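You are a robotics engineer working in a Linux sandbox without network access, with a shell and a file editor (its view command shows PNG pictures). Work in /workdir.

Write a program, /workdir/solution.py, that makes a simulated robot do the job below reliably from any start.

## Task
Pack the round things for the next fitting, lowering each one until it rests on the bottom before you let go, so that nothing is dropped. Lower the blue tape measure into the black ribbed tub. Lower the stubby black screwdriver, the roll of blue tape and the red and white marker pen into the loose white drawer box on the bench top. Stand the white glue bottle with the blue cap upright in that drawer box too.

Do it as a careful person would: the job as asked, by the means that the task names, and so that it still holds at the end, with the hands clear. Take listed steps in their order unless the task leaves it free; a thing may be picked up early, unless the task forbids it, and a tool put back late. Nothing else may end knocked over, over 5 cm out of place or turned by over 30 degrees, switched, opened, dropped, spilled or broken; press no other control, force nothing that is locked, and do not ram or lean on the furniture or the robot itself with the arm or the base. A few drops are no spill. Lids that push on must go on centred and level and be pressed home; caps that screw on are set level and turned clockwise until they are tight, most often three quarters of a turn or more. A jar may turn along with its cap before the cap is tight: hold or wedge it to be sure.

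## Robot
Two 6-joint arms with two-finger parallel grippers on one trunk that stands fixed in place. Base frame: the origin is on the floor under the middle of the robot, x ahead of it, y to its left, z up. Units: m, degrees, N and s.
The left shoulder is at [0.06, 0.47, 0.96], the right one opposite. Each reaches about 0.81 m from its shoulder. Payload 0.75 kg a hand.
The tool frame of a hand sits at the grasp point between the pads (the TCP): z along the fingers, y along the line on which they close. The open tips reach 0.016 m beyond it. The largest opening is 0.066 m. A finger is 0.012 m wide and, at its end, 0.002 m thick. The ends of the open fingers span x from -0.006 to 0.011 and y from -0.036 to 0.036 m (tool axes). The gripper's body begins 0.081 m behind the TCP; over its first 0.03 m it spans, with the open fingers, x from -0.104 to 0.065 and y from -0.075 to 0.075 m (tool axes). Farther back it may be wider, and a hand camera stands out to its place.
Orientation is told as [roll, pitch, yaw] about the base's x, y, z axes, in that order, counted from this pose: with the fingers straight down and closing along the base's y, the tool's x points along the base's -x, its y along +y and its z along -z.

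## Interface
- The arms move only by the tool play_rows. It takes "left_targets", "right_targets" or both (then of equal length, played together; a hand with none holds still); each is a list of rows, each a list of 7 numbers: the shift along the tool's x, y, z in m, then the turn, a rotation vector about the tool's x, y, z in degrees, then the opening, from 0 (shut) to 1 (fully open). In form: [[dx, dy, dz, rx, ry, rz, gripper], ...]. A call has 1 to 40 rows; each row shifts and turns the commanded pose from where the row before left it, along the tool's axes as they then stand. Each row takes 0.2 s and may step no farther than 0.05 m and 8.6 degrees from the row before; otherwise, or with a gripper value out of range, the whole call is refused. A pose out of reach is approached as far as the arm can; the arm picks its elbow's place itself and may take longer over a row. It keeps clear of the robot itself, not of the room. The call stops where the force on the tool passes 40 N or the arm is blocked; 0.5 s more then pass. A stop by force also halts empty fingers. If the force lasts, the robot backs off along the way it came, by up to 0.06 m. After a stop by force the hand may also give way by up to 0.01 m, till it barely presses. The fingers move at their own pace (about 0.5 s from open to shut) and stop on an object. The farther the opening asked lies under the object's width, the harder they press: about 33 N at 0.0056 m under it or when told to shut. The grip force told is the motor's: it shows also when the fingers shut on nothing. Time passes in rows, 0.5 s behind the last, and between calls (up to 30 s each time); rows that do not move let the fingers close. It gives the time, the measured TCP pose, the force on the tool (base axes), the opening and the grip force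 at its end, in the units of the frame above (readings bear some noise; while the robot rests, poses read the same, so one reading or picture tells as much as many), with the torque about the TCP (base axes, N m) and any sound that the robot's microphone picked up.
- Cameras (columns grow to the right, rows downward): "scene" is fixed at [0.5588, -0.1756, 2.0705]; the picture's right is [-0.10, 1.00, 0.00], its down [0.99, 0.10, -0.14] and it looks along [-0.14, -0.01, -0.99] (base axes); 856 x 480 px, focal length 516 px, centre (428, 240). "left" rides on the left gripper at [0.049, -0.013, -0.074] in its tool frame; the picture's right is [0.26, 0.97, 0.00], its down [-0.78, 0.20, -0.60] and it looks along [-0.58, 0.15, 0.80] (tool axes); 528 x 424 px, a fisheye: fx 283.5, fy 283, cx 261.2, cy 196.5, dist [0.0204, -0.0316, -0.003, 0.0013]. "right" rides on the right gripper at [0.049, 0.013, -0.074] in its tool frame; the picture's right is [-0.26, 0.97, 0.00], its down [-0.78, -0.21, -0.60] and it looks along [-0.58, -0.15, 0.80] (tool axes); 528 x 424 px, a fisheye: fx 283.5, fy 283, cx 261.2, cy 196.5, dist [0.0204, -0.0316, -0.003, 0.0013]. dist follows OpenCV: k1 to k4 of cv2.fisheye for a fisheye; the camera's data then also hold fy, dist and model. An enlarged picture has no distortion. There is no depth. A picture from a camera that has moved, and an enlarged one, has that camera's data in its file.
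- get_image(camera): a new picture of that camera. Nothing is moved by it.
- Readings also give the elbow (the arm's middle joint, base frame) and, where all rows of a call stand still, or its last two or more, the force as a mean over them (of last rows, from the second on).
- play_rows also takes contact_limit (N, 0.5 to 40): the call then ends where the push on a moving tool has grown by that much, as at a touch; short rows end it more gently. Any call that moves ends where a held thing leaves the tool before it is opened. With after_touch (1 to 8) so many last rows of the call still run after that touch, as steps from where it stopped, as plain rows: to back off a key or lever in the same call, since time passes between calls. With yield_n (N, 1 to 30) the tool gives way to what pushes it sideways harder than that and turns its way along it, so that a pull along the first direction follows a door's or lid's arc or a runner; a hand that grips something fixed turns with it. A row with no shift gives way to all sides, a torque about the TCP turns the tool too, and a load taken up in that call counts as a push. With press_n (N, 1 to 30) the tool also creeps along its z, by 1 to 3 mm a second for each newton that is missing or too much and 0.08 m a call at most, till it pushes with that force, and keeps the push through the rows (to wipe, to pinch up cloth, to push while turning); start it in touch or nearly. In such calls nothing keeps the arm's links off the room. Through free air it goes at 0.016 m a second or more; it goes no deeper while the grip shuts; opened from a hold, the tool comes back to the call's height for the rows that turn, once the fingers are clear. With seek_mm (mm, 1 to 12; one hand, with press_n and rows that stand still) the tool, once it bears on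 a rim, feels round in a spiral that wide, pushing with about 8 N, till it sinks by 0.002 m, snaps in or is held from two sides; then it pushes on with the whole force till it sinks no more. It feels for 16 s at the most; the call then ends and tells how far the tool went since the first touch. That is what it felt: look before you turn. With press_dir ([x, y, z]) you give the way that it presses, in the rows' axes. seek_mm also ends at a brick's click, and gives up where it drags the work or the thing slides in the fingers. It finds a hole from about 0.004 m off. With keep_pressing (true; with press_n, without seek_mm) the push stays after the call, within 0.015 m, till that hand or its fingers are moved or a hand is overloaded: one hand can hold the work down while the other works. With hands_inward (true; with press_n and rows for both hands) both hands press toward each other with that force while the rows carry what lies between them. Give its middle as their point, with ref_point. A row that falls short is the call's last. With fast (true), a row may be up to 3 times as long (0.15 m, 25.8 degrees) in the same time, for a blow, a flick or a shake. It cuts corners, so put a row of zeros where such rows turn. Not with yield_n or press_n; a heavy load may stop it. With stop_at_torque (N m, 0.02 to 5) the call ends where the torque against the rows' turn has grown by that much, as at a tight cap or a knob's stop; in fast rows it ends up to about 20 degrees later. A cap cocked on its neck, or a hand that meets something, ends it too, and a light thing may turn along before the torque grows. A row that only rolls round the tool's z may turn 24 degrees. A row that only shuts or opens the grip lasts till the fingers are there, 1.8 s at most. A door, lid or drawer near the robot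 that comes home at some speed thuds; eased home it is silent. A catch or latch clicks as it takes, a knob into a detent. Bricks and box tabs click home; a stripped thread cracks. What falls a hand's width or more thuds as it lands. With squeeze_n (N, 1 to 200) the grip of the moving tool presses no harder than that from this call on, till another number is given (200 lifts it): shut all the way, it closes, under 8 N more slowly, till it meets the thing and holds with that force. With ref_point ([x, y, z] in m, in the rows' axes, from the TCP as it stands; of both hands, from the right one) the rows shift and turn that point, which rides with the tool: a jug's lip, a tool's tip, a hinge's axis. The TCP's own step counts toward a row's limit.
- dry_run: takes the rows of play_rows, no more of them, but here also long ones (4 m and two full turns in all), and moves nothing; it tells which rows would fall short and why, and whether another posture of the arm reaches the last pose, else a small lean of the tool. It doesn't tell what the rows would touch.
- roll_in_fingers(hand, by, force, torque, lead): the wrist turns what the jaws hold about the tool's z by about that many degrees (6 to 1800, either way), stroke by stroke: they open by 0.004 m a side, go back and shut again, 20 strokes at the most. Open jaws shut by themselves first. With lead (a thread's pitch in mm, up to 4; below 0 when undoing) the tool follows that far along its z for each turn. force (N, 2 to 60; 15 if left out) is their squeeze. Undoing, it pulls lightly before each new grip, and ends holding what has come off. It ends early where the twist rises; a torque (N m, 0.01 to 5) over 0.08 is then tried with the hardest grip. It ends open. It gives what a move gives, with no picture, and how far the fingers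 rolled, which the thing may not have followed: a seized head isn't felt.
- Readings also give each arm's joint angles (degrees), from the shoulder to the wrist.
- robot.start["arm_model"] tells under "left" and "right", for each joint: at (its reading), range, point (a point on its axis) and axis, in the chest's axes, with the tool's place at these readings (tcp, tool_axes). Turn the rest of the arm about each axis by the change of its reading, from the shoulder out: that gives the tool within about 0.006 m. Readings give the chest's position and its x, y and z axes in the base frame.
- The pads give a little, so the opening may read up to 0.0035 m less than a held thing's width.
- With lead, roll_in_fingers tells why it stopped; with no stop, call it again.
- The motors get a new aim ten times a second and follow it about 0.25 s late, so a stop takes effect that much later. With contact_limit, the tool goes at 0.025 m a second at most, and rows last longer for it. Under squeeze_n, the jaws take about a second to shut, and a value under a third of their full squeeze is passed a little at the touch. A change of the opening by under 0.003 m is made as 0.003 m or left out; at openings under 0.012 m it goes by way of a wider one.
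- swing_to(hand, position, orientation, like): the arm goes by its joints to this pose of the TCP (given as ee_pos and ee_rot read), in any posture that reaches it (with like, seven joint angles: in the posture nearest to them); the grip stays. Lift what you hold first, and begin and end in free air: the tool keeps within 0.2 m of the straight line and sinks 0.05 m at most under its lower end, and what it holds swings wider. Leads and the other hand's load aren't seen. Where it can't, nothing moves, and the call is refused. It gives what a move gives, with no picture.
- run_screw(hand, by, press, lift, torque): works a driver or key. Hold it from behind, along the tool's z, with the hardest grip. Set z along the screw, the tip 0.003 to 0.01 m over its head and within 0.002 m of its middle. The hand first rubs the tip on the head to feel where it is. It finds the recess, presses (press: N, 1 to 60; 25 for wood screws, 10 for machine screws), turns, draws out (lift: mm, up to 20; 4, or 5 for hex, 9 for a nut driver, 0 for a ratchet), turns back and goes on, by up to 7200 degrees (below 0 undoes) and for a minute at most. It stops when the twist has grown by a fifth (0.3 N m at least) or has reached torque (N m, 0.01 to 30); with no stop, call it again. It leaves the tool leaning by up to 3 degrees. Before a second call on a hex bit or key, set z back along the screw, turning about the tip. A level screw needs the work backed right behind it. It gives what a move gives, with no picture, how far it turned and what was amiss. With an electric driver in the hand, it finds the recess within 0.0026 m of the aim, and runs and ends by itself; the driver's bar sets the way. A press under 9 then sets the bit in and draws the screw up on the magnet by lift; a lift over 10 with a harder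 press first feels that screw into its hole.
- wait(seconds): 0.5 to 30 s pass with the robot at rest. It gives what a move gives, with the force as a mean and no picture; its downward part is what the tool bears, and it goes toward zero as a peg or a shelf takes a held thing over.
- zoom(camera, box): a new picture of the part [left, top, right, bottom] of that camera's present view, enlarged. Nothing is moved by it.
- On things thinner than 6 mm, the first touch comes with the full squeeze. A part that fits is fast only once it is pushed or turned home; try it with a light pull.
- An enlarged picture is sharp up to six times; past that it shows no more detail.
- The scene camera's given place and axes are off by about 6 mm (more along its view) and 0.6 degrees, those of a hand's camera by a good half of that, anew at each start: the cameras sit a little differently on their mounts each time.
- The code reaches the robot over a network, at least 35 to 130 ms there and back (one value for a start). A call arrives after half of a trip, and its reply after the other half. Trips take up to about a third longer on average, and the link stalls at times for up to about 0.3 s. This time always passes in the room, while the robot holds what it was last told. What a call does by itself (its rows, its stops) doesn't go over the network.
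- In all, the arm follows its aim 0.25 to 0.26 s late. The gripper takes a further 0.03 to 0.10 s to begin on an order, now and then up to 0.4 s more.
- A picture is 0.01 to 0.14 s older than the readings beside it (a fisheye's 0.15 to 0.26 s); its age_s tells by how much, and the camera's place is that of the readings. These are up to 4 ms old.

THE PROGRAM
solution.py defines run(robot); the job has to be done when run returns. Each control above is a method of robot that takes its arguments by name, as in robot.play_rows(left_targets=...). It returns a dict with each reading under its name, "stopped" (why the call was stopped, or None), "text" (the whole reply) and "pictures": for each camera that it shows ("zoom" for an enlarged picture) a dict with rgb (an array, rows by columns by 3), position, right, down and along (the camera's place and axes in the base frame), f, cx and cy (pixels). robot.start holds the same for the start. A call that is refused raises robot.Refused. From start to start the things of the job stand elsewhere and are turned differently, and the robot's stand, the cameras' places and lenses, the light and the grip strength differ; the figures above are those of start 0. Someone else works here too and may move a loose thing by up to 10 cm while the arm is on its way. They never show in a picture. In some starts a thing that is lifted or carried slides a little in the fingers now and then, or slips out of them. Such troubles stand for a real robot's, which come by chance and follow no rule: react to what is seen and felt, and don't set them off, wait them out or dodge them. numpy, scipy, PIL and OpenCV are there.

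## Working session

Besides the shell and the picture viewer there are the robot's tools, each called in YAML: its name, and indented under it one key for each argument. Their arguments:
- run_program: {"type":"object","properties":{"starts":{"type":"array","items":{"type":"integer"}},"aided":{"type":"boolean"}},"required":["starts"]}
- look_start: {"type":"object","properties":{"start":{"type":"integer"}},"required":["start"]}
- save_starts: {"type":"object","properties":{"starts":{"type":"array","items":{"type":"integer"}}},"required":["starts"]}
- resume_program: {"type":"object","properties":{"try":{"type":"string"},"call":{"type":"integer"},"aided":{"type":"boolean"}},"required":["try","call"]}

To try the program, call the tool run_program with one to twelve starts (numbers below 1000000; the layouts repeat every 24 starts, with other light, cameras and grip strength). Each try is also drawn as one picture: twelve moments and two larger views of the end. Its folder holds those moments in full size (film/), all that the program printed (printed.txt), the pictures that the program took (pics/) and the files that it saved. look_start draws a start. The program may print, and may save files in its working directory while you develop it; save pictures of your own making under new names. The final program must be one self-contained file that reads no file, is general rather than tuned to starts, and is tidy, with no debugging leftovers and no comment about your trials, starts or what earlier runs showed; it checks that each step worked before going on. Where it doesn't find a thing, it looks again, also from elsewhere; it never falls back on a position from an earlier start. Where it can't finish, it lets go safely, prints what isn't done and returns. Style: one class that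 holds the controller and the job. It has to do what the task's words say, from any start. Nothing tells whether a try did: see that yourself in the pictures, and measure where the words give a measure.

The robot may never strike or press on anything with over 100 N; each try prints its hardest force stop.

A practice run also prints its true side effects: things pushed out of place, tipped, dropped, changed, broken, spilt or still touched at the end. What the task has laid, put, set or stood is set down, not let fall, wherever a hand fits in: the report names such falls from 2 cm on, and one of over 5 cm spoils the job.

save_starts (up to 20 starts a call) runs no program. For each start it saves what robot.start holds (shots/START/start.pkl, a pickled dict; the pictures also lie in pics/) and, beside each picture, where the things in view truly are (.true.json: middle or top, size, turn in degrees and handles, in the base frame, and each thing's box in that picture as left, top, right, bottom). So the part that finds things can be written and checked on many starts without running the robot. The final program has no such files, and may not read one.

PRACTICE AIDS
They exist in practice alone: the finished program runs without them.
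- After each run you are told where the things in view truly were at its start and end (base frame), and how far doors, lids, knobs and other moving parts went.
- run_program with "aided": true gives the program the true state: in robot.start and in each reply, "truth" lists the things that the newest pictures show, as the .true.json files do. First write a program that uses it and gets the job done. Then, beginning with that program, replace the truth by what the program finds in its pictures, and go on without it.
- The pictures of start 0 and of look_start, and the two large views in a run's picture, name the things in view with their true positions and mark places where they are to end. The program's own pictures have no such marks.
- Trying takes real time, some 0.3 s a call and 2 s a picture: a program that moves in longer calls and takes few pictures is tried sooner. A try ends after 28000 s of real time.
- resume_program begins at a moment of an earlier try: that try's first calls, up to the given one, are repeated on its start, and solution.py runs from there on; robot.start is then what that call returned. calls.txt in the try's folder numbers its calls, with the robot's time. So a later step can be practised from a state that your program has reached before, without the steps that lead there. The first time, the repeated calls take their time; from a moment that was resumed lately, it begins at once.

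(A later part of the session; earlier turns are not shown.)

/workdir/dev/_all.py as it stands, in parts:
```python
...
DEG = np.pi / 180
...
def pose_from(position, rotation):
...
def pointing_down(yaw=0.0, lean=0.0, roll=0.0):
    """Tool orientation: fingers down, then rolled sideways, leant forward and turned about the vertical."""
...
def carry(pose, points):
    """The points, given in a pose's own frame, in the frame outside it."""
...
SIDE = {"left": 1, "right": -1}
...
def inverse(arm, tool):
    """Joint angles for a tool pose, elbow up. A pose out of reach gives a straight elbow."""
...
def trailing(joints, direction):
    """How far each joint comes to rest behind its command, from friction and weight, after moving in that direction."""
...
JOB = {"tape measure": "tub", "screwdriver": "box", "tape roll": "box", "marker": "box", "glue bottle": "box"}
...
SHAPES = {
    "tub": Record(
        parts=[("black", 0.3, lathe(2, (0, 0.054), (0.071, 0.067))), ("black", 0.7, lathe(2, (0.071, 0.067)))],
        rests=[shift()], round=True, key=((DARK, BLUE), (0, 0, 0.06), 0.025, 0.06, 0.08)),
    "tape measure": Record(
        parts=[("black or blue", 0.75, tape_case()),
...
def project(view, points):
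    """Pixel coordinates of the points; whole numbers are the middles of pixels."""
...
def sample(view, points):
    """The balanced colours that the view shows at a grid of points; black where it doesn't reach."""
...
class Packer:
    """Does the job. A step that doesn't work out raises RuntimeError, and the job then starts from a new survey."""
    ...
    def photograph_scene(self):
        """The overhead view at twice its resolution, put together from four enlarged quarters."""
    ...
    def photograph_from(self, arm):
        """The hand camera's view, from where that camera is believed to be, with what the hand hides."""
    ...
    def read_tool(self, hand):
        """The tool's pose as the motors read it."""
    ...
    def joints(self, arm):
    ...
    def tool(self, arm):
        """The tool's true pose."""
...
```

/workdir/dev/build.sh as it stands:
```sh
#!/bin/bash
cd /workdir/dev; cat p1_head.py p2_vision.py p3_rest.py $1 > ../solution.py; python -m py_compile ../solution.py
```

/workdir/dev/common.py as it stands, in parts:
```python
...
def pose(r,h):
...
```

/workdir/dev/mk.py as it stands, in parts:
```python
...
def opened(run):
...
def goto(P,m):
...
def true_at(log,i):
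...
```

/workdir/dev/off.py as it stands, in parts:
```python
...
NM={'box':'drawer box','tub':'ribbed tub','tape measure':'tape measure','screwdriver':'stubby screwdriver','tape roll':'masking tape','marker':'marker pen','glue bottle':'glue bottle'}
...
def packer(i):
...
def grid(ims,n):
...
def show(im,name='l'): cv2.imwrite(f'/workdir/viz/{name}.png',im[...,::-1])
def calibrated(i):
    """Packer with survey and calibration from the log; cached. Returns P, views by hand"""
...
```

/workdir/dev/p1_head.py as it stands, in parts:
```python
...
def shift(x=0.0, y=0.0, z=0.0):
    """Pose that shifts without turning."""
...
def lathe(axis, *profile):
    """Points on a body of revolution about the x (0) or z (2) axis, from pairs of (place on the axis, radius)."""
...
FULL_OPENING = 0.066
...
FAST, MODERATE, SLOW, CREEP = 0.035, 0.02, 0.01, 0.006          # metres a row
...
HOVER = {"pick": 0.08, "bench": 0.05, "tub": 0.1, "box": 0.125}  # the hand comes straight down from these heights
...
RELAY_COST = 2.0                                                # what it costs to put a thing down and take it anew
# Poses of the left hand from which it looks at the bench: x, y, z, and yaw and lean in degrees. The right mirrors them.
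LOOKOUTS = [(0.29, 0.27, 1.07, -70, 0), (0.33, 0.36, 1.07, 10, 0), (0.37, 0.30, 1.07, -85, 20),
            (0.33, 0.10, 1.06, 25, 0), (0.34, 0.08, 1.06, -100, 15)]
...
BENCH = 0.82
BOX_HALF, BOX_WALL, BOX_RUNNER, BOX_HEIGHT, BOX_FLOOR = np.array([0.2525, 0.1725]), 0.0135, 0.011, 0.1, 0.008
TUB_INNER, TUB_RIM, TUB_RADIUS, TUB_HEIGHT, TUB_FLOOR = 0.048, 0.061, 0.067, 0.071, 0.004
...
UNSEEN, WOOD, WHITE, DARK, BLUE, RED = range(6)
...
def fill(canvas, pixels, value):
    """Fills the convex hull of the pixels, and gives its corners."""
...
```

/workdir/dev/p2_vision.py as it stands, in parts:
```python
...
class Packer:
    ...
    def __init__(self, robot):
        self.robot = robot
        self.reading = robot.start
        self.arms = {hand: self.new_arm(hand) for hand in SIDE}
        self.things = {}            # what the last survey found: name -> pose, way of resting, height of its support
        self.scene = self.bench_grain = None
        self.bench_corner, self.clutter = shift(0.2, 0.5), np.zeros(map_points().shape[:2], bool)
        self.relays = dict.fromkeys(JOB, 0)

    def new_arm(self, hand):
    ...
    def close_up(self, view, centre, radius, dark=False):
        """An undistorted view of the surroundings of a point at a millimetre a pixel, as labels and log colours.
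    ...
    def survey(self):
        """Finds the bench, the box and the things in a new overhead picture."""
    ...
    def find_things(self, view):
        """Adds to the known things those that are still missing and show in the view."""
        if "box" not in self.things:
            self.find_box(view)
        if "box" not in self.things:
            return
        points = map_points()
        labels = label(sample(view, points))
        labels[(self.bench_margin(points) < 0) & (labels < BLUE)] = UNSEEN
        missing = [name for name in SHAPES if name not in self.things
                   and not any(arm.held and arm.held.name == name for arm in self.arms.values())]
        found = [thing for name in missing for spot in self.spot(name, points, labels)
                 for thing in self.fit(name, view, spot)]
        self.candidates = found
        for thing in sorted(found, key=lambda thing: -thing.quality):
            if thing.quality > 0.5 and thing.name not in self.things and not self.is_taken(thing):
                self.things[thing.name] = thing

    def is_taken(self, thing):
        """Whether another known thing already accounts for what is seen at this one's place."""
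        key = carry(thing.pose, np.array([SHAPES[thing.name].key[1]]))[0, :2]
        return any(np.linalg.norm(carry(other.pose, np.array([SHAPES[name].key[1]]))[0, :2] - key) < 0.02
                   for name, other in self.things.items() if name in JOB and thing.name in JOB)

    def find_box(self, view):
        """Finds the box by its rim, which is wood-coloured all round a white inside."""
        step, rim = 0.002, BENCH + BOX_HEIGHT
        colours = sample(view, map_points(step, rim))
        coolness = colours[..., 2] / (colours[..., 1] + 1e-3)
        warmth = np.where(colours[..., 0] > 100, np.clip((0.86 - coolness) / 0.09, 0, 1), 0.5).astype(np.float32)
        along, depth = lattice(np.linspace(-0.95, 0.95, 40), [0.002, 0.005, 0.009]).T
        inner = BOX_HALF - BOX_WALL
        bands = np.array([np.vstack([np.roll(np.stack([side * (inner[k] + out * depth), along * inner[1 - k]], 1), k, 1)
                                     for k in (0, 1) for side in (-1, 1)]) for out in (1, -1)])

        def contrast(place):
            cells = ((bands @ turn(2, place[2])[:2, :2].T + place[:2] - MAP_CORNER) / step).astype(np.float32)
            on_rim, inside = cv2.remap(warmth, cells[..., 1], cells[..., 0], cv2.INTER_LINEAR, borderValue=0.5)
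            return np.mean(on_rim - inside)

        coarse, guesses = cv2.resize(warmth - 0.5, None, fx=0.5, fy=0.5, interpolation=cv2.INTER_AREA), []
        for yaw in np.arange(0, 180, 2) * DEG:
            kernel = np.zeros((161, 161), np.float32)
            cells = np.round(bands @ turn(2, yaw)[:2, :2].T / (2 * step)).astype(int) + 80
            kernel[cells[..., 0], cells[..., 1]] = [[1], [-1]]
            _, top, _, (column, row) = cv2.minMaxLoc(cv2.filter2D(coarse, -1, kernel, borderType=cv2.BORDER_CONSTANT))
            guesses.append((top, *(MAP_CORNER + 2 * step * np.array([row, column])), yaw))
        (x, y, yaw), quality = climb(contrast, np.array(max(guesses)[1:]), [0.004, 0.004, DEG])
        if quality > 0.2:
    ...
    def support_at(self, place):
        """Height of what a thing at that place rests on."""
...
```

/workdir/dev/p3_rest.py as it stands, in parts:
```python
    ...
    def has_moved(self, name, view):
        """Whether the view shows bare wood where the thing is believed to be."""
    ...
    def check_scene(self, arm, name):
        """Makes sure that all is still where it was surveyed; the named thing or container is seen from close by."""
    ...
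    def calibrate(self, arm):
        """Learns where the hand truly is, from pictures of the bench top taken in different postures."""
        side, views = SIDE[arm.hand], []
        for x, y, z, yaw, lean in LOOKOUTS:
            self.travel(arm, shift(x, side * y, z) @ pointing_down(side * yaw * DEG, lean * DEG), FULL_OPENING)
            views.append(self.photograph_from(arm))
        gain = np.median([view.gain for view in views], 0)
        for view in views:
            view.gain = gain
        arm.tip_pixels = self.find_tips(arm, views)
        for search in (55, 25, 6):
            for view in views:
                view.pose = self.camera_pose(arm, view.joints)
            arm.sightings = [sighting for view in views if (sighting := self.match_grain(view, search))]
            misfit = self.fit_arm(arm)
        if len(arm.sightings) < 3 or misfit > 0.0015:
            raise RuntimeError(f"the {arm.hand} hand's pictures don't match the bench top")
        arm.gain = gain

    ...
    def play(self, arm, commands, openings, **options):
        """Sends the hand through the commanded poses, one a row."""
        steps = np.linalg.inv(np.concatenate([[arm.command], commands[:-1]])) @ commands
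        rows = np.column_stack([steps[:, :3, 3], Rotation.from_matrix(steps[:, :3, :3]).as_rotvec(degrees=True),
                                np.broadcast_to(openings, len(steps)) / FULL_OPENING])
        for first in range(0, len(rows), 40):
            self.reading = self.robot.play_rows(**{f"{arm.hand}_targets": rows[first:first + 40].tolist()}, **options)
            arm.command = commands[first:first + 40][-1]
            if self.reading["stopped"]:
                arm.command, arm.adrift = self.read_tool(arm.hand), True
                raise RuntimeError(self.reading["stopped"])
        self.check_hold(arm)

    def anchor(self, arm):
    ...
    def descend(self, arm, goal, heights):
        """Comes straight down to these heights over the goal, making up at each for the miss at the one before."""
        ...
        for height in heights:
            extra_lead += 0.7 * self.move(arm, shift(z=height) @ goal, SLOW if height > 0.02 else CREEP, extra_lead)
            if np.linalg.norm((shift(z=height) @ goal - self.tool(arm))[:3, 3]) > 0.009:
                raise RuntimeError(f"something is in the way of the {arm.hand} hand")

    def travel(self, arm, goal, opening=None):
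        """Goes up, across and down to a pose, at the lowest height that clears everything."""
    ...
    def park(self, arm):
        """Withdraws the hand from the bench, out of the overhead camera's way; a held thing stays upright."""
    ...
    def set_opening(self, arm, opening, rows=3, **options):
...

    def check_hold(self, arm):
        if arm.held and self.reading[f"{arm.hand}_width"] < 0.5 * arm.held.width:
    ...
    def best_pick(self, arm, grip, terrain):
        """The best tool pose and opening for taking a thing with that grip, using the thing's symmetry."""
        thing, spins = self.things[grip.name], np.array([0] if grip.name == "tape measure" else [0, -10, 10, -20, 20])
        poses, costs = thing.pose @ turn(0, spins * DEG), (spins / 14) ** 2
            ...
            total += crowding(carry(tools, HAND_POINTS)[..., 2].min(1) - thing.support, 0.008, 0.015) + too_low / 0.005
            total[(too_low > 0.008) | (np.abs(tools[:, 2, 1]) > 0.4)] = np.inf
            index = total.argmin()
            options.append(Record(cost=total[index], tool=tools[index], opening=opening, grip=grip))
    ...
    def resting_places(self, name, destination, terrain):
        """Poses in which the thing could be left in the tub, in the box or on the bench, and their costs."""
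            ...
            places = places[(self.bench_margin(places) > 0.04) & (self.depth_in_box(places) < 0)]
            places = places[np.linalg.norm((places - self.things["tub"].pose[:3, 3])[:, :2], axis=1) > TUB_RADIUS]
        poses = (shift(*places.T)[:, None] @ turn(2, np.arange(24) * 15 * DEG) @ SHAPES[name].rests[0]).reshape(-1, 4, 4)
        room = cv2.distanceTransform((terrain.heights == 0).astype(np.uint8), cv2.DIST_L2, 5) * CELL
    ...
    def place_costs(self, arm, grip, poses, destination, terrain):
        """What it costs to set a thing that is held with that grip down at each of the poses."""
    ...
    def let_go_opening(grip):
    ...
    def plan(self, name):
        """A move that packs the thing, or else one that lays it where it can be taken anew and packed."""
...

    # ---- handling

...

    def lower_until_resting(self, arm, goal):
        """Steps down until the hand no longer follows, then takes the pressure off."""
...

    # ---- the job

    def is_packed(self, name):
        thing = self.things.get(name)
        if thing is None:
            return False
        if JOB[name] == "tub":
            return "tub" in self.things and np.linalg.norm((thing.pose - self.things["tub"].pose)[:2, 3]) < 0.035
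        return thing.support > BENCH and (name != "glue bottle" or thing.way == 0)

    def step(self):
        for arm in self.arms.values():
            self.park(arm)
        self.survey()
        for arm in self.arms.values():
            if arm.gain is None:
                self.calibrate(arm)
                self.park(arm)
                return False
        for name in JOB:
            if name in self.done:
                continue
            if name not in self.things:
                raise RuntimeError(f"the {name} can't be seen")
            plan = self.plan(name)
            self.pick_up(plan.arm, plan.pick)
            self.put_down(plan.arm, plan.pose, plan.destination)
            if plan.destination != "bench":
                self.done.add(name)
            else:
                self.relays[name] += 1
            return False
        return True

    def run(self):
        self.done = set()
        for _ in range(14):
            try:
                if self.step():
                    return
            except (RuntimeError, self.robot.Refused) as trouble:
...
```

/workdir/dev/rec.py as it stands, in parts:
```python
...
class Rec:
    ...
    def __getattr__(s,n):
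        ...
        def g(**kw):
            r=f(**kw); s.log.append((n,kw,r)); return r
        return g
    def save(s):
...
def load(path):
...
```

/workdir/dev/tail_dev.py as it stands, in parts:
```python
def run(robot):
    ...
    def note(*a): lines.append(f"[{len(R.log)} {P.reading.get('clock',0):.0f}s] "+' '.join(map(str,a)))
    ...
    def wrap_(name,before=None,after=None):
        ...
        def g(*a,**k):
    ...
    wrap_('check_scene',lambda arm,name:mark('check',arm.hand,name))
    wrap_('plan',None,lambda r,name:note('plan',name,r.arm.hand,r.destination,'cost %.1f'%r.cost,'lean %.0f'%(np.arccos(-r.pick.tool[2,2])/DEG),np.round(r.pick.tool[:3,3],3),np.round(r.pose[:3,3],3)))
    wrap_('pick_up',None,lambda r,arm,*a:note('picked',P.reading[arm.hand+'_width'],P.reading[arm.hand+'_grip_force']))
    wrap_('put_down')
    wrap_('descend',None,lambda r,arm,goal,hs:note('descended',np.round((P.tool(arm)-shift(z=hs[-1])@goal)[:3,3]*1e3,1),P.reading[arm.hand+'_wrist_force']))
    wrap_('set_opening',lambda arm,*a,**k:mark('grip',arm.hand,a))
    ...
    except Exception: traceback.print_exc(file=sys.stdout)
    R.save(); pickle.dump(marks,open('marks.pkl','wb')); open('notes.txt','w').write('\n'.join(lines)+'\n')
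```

```bash
cd /workdir/dev; cat > fr6.py <<'E'
from off import *
np.set_printoptions(suppress=True,linewidth=200,precision=2)
def calls(run):
    log=pickle.load(open(f'/workdir/runs/{run}/log.pkl','rb')); marks=pickle.load(open(f'/workdir/runs/{run}/marks.pkl','rb'))
    for p in log[0][2]['pictures'].values(): p['rgb']=cv2.imdecode(p['rgb'],1)
    P=Packer(Record(start=log[0][2])); cmd={h:P.arms[h].command for h in SIDE}; q={h:P.joints(P.arms[h]) for h in SIDE}
    for i,(n,k,r) in enumerate(log):
        if n=='swing_to': cmd[k['hand']]=pose_from(k['position'],Rotation.from_euler('xyz',k['orientation'],degrees=True).as_matrix())@pointing_down()
        if n!='play_rows': continue
        h='left' if 'left_targets' in k else 'right'; P.reading=r; cs=[cmd[h]]
        for row in k[h+'_targets']: cs.append(cs[-1]@pose_from(row[:3],Rotation.from_rotvec(row[3:6],degrees=True).as_matrix()))
        cmd[h]=cs[-1]; now=P.joints(P.arms[h])
        nxt=[m for m in marks if m[0]>i and m[1] in('check','grip')]; held=nxt and nxt[0][2][0][h].held
        yield Record(i=i,h=h,cq=inverse(P.arms[h].read,np.array(cs)),q0=q[h],q=now,r=r,arm=P.arms[h],held=held.name if held and k[h+'_targets'][0][6]==0 else None)
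        q[h]=now
        if r['stopped']: cmd[h]=P.read_tool(h)
if __name__=='__main__':
  C=[c for i in range(1,9) for c in calls(f'012_start{i}')]
  for name in [None,*JOB]:
    o=f'{str(name):13s}'
    for j in (1,2,4):
      for s in (1,-1):
        Y=[]
        for c in C:
            if c.held!=name: continue
            d=(c.cq[-1]-c.cq[max(0,len(c.cq)-3)])[j]/DEG; moved=(c.q-c.q0)[j]/DEG; step=np.abs(np.diff(c.cq,axis=0)).max()/DEG
            if moved*s<0.3 or d*s<=0 or step>3.5: continue
            Y.append(((c.cq[-1]-c.q)-trailing(c.q,s))[j]/DEG)
        o+=f' |q{j}{"+" if s>0 else "-"} '+(f'{np.median(Y):5.2f}±{np.std(Y):.2f}({len(Y)})' if Y else '-')
    print(o)
E
python fr6.py
```

```text
None          |q1+ -0.19±0.19(412) |q1- -0.15±0.32(71) |q2+ -0.07±0.31(408) |q2-  0.07±0.52(89) |q4+  0.03±0.40(74) |q4-  0.11±0.26(525)
tape measure  |q1+ -0.31±0.24(3) |q1- -0.42±0.22(10) |q2+ -0.39±0.22(4) |q2- -0.17±0.29(9) |q4+  0.21±0.27(9) |q4-  0.43±0.09(4)
screwdriver   |q1+  0.23±0.27(5) |q1- -0.03±0.27(14) |q2+ -0.14±0.35(2) |q2- -0.02±0.44(18) |q4+  0.08±0.21(16) |q4- -0.11±0.09(2)
tape roll     |q1+ -0.35±0.21(6) |q1- -0.18±0.22(10) |q2+ -0.22±0.26(3) |q2-  0.12±0.41(13) |q4+  0.23±0.32(10) |q4-  0.11±0.08(3)
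marker        |q1+ -0.35±0.32(3) |q1- -0.06±0.26(14) |q2+  0.60±0.00(1) |q2-  0.08±0.37(15) |q4+  0.14±0.27(15) |q4- -
glue bottle   |q1+ -0.16±0.23(3) |q1- -0.74±0.23(8) |q2+  0.22±0.07(2) |q2- -0.15±0.10(10) |q4+  0.03±0.29(11) |q4- -0.45±0.00(1)
```

```bash
cd /workdir/dev; cat > sl.py <<'E'
from mk import *
ims=[]
for run in sys.argv[1:]:
    P,log,marks=opened(run); o=run[4:]
    T0=true_at(log,0); T0.update({k:v for i in range(1,12) if log[i][2].get('pictures') for k,v in true_at(log,i).items()})
    ns=[n for n in ('box','tub','tape roll','marker','glue bottle') if n in P.things]
    M,_=cv2.estimateAffinePartial2D(np.array([T0[NM[n]]['centre'][:2] for n in ns]),np.array([P.things[n].pose[:2,3] for n in ns]),method=cv2.LMEDS)
    for m in marks:
        if m[1]!='check': continue
        h=m[6][0]; goto(P,m); arm=P.arms[h]
        if not arm.held: continue
        v=P.photograph_from(arm); T=true_at(log,P.robot.i-1); n=arm.held.name
        if NM[n] not in T: continue
        t=T[NM[n]]; tool=P.tool(arm); pose=tool@arm.held.pose
        c={'tape measure':[0,0,.033],'tape roll':[0,0,.012],'glue bottle':[0,0,.082]}.get(n,[0,0,0])
        e=np.array([*(M@[*t['centre'][:2],1]),t['centre'][2]])-carry(pose,np.array([c]))[0]
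        o+=f"| {n[:6:5]} {np.round(e*1e3).astype(int)} h{(t['foot_top_z'][1]-t['foot_top_z'][0])*1e3:.0f} w{P.reading[h+'_width']*1e3:.1f}"
        im=v.rgb.copy()
        for *_,pts in SHAPES[n].parts:
            hull=cv2.convexHull(np.round(project(v,carry(pose,pts))).astype(np.int32)); cv2.polylines(im,[hull],True,(0,255,0),1)
        if m[6][1]!='bench': ims.append(cv2.resize(im,None,fx=0.6,fy=0.6,interpolation=cv2.INTER_AREA))
    print(o)
show(grid(ims[:20],5))
E
python sl.py 012_start{3,5,1,7,2,4,6,8}
```

```text
start3| tm [-1  2  0] h69 w31.5| sd [-4  1  2] h40 w33.0| tr [ 2 -1  2] h37 w16.5| mr [-3  0 -4] h40 w18.3| gb [-1  0  2] h172 w27.3
start5| tm [ 1 -1  2] h68 w31.7| sd [ 1  1 -2] h49 w35.8| tr [ 1 -2  3] h42 w16.0| mr [ 3 -2  2] h28 w15.7| gb [0 0 0] h166 w27.5
start1| tm [ 0 -2  1] h68 w32.2| sd [-2 -3  0] h49 w33.3| tr [ 3 -1  3] h42 w16.3| mr [ 2 -2  2] h28 w15.7| gb [ 1 -1  1] h164 w27.7
start7| tm [-1  3  2] h67 w31.6| sd [-1 -1  0] h42 w33.5| tr [ 2 -4  4] h37 w17.9| mr [-2 -1  0] h33 w15.5| gb [-1 -2  2] h167 w27.4
start2| tm [1 4 0] h68 w31.6| sd [4 1 0] h44 w34.2| tr [ 3 -3  3] h34 w16.9| mr [ 1 -3  1] h18 w15.5| gb [ 3 -1  1] h167 w27.6
start4| tm [-3 -1  1] h69 w31.5| sd [-3 -2  0] h47 w35.5| tr [-1  0  3] h27 w15.5| mr [ 2 -4  2] h20 w15.5| gb [-2 -2  0] h165 w27.5
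start6| tm [-10   3  -1] h68 w31.6| sd [-4  2  0] h34 w34.4| sd [ 0 -2  1] h34 w33.6| tr [0 1 1] h27 w17.4| mr [-2  2  0] h18 w15.7| gb [-1 -1  0] h164 w27.7
start8| tm [-3  0  2] h68 w31.5| sd [-2  0 -1] h44 w33.8| tr [ 2 -3 -1] h32 w15.5| mr [1 0 0] h18 w15.5| gb [ 1 -1 -1] h167 w27.5
```

View /workdir/viz/l.png

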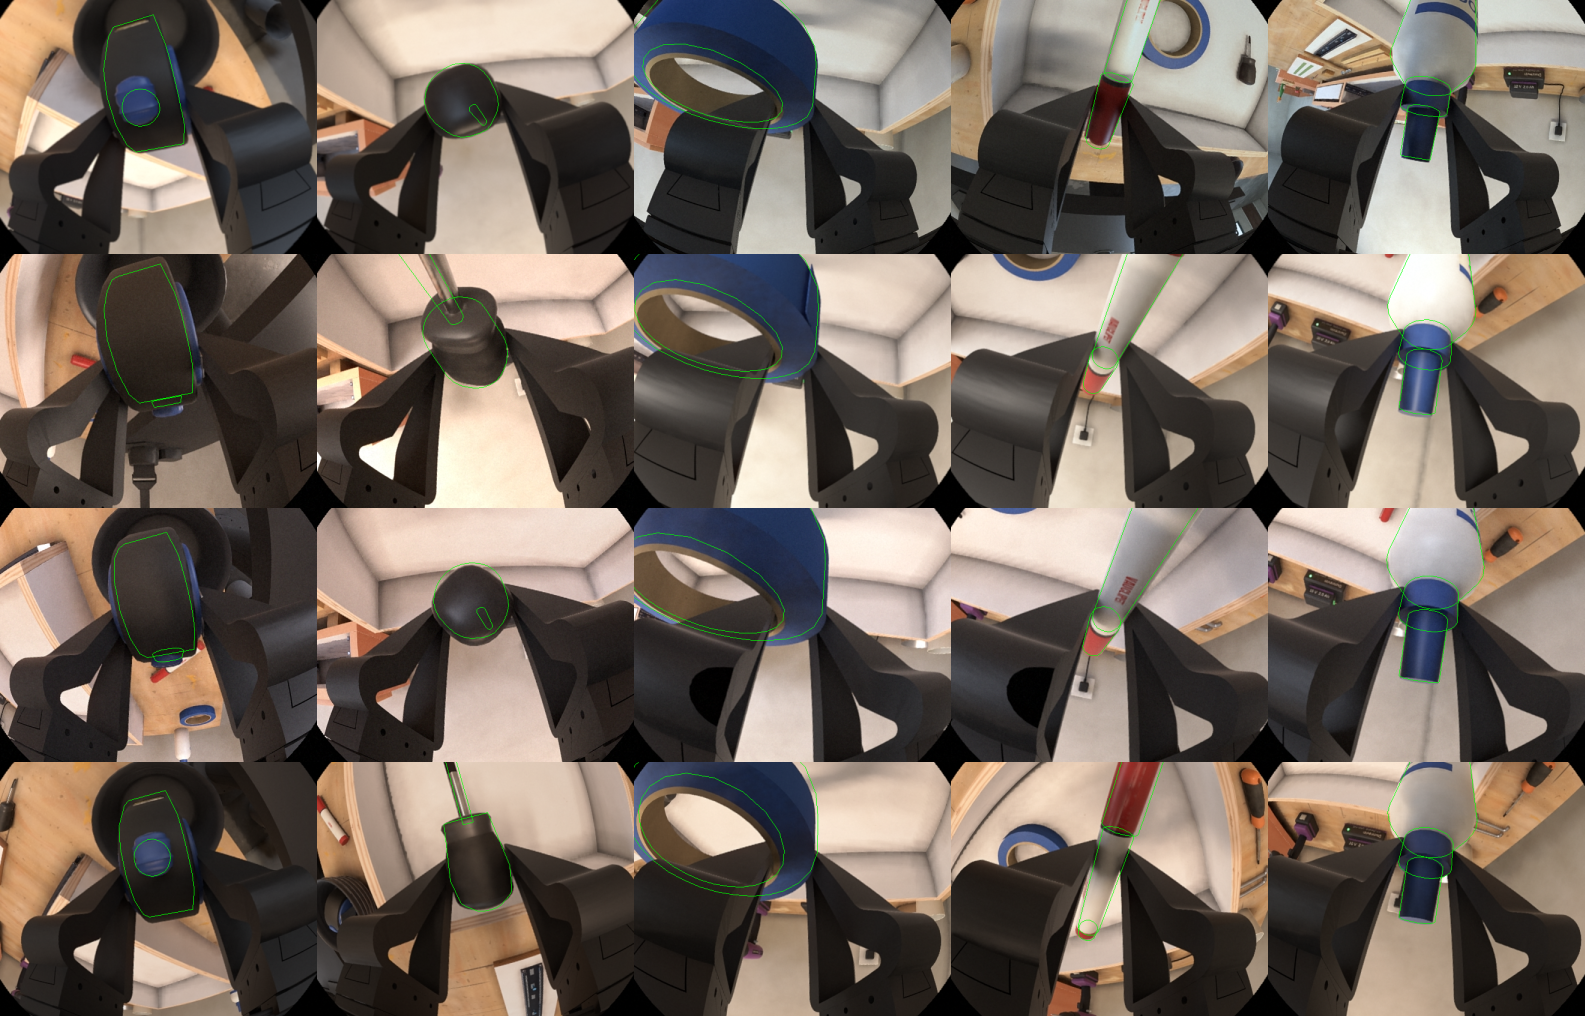

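```bash
cd /workdir/dev; cat > tb.py <<'E'
from mk import *
def blue(P,v):
    c=P.things['tub'].pose[:3,3]+[0,0,.06]; g=np.mgrid[-.06:.06:.001,-.06:.06:.001]; pts=np.stack([g[0],g[1],g[0]*0],-1)+c
    col=cv2.GaussianBlur(sample(v,pts),(0,0),1.5); ins=np.hypot(*g)<0.05
    r=(col[...,2]-col[...,0])[ins]; q=(col[...,2]/(col[...,0]+10))[ins]
    return col,np.sort(r)[-80],np.sort(q)[-80]
ims=[];o=''
for i in range(24):
    P,_=packer(i); P.things=pickle.load(open(f'cache/st{i}.pkl','rb'))[1]; col,a,b=blue(P,P.photograph_scene()); o+=f'{a:.0f}/{b:.2f} '
    if i<9: ims.append(col)
print(o); o=''
for run in ['011_start0']+[f'012_start{i}' for i in range(1,9)]:
    P,log,marks=opened(run); m=[m for m in marks if m[1]=='survey'][-1]; P.robot.i=m[0]; col,a,b=blue(P,P.photograph_scene()); o+=f'{a:.0f}/{b:.2f} '; ims.append(col)
print(o); show(cv2.resize(np.clip(grid(ims,9)*1.5,0,255).astype(np.uint8),None,fx=1.3,fy=1.3))
E
python tb.py
```

```text
-7/0.67 -7/0.69 -6/0.71 -4/0.68 -6/0.70 -7/0.67 -8/0.69 -6/0.70 -7/0.67 -5/0.69 -4/0.69 -6/0.67 -7/0.68 -6/0.70 -5/0.65 -9/0.73 -7/0.67 -8/0.69 -9/0.65 -6/0.67 -9/0.68 -7/0.68 -6/0.69 -8/0.68 
33/1.27 31/1.28 36/1.29 39/1.35 32/1.26 35/1.28 35/1.30 35/1.33 34/1.25 
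```

View /workdir/viz/l.png

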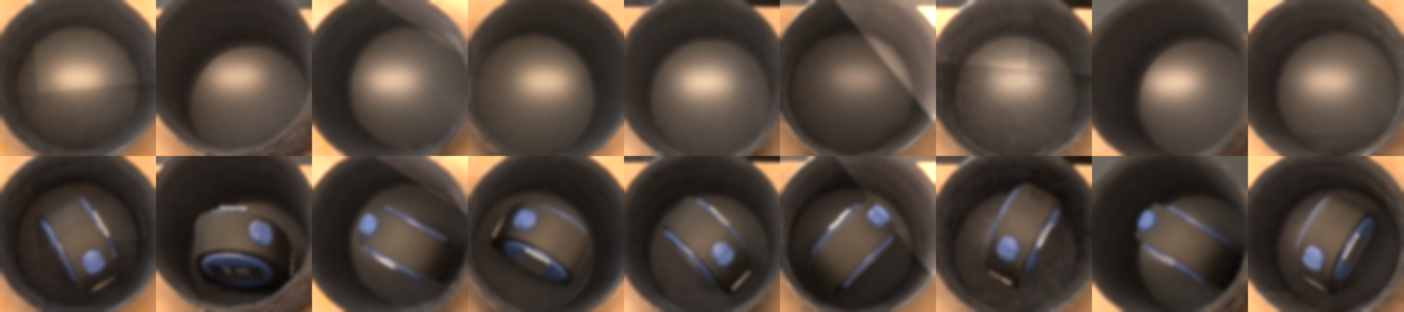

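```bash
cd /workdir/dev; python - <<'E'
s=open('p2_vision.py').read()
s=s.replace('''        self.relays = dict.fromkeys(JOB, 0)
''','''        self.tries, self.relays = dict.fromkeys(JOB, 0), dict.fromkeys(JOB, 0)
        self.lowered = set()        # the things that have been set down in their containers
''')
s=s.replace('''        missing = [name for name in SHAPES if name not in self.things
                   and not any(arm.held and arm.held.name == name for arm in self.arms.values())]
''','''        missing = [name for name in SHAPES if name not in self.things and not self.holder_of(name)]
''')
s=s.replace('''                self.things[thing.name] = thing

''','''                self.things[thing.name] = thing
        if "tub" in self.things and "tape measure" in missing:
            self.look_into_tub(view)

    def look_into_tub(self, view):
        """Against the black tub, only the tape measure's blue trim shows that it is in there."""
        tub = self.things["tub"].pose
        near = self.close_up(view, tub[:3, 3] + [0, 0, TUB_HEIGHT], TUB_RADIUS + 0.02)
        mouth = np.zeros_like(near.labels)
        fill(mouth, project(near, carry(tub, lathe(2, (TUB_HEIGHT, TUB_RIM - 0.004)))), 1)
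        if np.count_nonzero(near.labels[mouth > 0] == BLUE) > 50:
            self.things["tape measure"] = Record(name="tape measure", pose=tub @ shift(z=TUB_FLOOR), way=0,
                                                 support=BENCH + TUB_FLOOR)

    def search(self, name):
        """Looks for a thing with the hand cameras, from several sides."""
        for arm in self.arms.values():
            for lookout in [] if arm.held or name in self.things else LOOKOUTS:
                self.find_things(self.look_from(arm, lookout))
                if name in self.things:
                    break
            self.park(arm)
        if name not in self.things:
            raise RuntimeError(f"the {name} can't be found")

    def look_from(self, arm, lookout):
        x, y, z, yaw, lean = lookout
        side = SIDE[arm.hand]
        self.travel(arm, shift(x, side * y, z) @ pointing_down(side * yaw * DEG, lean * DEG), FULL_OPENING)
        return self.photograph_from(arm)

''',1)
open('p2_vision.py','w').write(s)

s=open('p3_rest.py').read()
s=s.replace('''        side, views = SIDE[arm.hand], []
        for x, y, z, yaw, lean in LOOKOUTS:
            self.travel(arm, shift(x, side * y, z) @ pointing_down(side * yaw * DEG, lean * DEG), FULL_OPENING)
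            views.append(self.photograph_from(arm))
''','''        views = [self.look_from(arm, lookout) for lookout in LOOKOUTS]
''')
s=s.replace('''            if np.linalg.norm((shift(z=height) @ goal - self.tool(arm))[:3, 3]) > 0.009:
''','''            miss = (self.tool(arm) - shift(z=height) @ goal)[:3, 3]
            if miss[2] > 0.009 or np.linalg.norm(miss[:2]) > 0.006 + 0.1 * height:
''')
s=s.replace('''    def check_hold(self, arm):''','''    def holder_of(self, name):
        return next((arm for arm in self.arms.values() if arm.held and arm.held.name == name), None)

    def check_hold(self, arm):''')
s=s.replace('''        thing, spins = self.things[grip.name], ''','''        if self.holder_of(grip.name):
            in_hand = arm.held and np.allclose(arm.held.pose, grip.pose)
            return Record(cost=0 if in_hand else np.inf, opening=self.let_go_opening(grip), grip=grip)
        thing, spins = self.things[grip.name], ''')
s=s.replace('''            total[(too_low > 0.008) | (np.abs(tools[:, 2, 1]) > 0.4)] = np.inf
''','''            total[(too_low > 0.008) | (np.abs(tools[:, 2, 1]) > 0.4) | (thing.way > 0 and grip.width < 0.04)] = np.inf
''')
s=s.replace('''            places = places[np.linalg.norm((places - self.things["tub"].pose[:3, 3])[:, :2], axis=1) > TUB_RADIUS]
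''','''            if "tub" in self.things:
                places = places[np.linalg.norm((places - self.things["tub"].pose[:3, 3])[:, :2], axis=1) > TUB_RADIUS]
''')
a=s.index('    # ---- handling'); b=s.index('    def lower_until_resting')
s=s[:a]+'''    def plan_retreat(self, arm):
        """A move that leaves the held thing on a free spot of the bench."""
        terrain = self.terrain()
        poses, costs = self.resting_places(arm.held.name, "bench", terrain)
        costs += self.place_costs(arm, arm.held, poses, "bench", terrain)
        pose = poses[costs.argmin()] if np.isfinite(costs).any() else arm.held.origin
        return Record(arm=arm, pose=pose, destination="bench")

    # ---- handling

    def pick_up(self, arm, pick):
        """Comes down over a thing, makes sure that it is between the fingers, grips it and lifts it."""
        name = pick.grip.name
        self.travel(arm, shift(z=HOVER["pick"]) @ pick.tool, pick.opening)
        self.check_scene(arm, name)
        self.descend(arm, pick.tool, (0.048, 0.025, 0.01, 0))
        if self.has_moved(name, self.photograph_from(arm)):
            raise RuntimeError(f"the {name} is no longer where it was")
        self.set_opening(arm, 0, rows=5, squeeze_n=SHAPES[name].squeeze)
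        if abs(self.reading[f"{arm.hand}_width"] - pick.grip.width) > 0.007:
            self.set_opening(arm, pick.opening)
            raise RuntimeError(f"the fingers haven't closed on the {name} as they should")
        arm.held = Record(**vars(pick.grip), origin=self.things.pop(name).pose)
        self.lowered.discard(name)
        self.move(arm, shift(z=0.03) @ pick.tool, SLOW)

    def put_down(self, arm, pose, destination):
        """Takes the held thing over its resting place, lowers it until it rests, lets go and draws back."""
        held, above = arm.held, HOVER[destination]
        goal = pose @ np.linalg.inv(held.pose)
        self.travel(arm, shift(z=above) @ goal)
        self.check_scene(arm, destination)
        self.descend(arm, goal, np.linspace(above, 0.03, 4)[1:])
        self.lower_until_resting(arm, goal)
        arm.held = None
        self.set_opening(arm, self.let_go_opening(held), rows=4)
        self.things[held.name] = Record(name=held.name, pose=pose, way=0, support=self.support_at(pose[:3, 3]))
        if destination == "bench":
            self.relays[held.name] += 1
        else:
            self.lowered.add(held.name)
        self.move(arm, shift(z=0.04) @ goal, CREEP)
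        self.move(arm, shift(z=above) @ goal, MODERATE)

'''+s[b:]
a=s.index('    # ---- the job')
s=s[:a]+'''    # ---- the job

    def is_packed(self, name):
        """Whether the thing has been set down in its container and is seen there, the bottle upright."""
        thing = self.things.get(name)
        floor = BENCH + (TUB_FLOOR if JOB[name] == "tub" else BOX_FLOOR)
        return name in self.lowered and thing is not None and thing.support == floor and thing.way == 0

    def take_stock(self):
        """Withdraws the hands and surveys the bench. The first time, the arms are then calibrated."""
        for arm in self.arms.values():
            self.park(arm)
        self.survey()
        for arm in self.arms.values():
            if arm.gain is None:
                self.calibrate(arm)
                self.park(arm)

    def advance(self, name):
        """Makes the next move for one thing: into its container, or to a spot from which it can get there."""
        self.tries[name] += 1
        holder = self.holder_of(name)
        if self.tries[name] > MOST_TRIES:
            move = self.plan_retreat(holder)
        else:
            for needed in ("box", JOB[name]) + (() if holder else (name,)):
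                if needed not in self.things:
                    self.search(needed)
            if self.is_packed(name):
                return
            move = self.plan(name)
        if not holder:
            self.pick_up(move.arm, move.pick)
        self.put_down(move.arm, move.pose, move.destination)

    def run(self):
        """Packs the things in their order; after every move, and after every trouble, all is surveyed anew."""
        for _ in range(len(JOB) * (MOST_TRIES + 3)):
            try:
                self.take_stock()
                waiting = [name for name in JOB if self.holder_of(name)]
                waiting += [name for name in JOB if not self.is_packed(name) and self.tries[name] < MOST_TRIES]
                if not waiting:
                    break
                self.advance(waiting[0])
            except (RuntimeError, self.robot.Refused) as trouble:
                print(f"Trouble: {trouble}")
        for name, container in JOB.items():
            if not self.is_packed(name):
                print(f"Not done: the {name} has not been set down in the {container}.")


def run(robot):
    Packer(robot).run()
'''
s=s.replace('''            if self.reading["stopped"]:
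                arm.command, arm.adrift = self.read_tool(arm.hand), True
                raise RuntimeError(self.reading["stopped"])
        self.check_hold(arm)
''','''            if stop := self.reading["stopped"]:
                arm.command, arm.adrift = self.read_tool(arm.hand), True
                self.reading = self.robot.wait(seconds=1)
                self.check_hold(arm)
                raise RuntimeError(stop)
        self.check_hold(arm)
''')
open('p3_rest.py','w').write(s)
s=open('p1_head.py').read()
s=s.replace("# Poses of the left hand","MOST_TRIES = 8                                                  # for each thing\n# Poses of the left hand")
open('p1_head.py','w').write(s)
s=open('tail_dev.py').read()
s=s.replace("np.round(r.pick.tool[:3,3],3),np.round(r.pose[:3,3],3)))","np.round(r.pick.tool[:3,3],3),np.round(r.pose[:3,3],3)) if hasattr(r.pick,'tool') else note('plan held',name,r.destination))")
s=s.replace("    wrap_('put_down')\n","    wrap_('put_down'); wrap_('search',lambda n:note('!! search',n)); wrap_('park'); wrap_('calibrate')\n")
s=s.replace("r=f(**kw)","r=f(**kw)")
s=s.replace("    R.save();","    for i,(n,k,r) in enumerate(R.log):\n        if r.get('stopped'): lines.append(f'[{i}] !! STOP '+r['stopped'][:200])\n    R.save();")
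open('tail_dev.py','w').write(s)
E
./build.sh tail_dev.py
cat > sm.sh <<'E'
#!/bin/bash
# summary of a batch: troubles, widths, touch-down heights
for d in $(ls -d /workdir/runs/$1_start* | sort -t t -k3 -V); do
python - $d <<'P'
import sys,re
d=sys.argv[1]; o=d.split('start')[-1]+':'
for l in open(d+'/notes.txt'):
    if ' plan ' in l and 'held' not in l: o+=' |'+re.search(r'plan (.*?) (left|right)',l)[1][:6:5]+('>b' if ' bench ' in l else '')
    elif 'picked' in l: o+=' w%.1f'%(float(l.split()[3])*1e3)
    elif 'rests' in l: o+=' z'+re.search(r'rests \[(.*?)\]',l)[1].split()[2]
    elif '!!' in l and not re.search('!! (descend|check_scene|lower_until)',l): o+=' '+l.strip().replace(' !!','')[:130]
print(o)
P
done
E
chmod +x sm.sh
```

```text
(no output)
```

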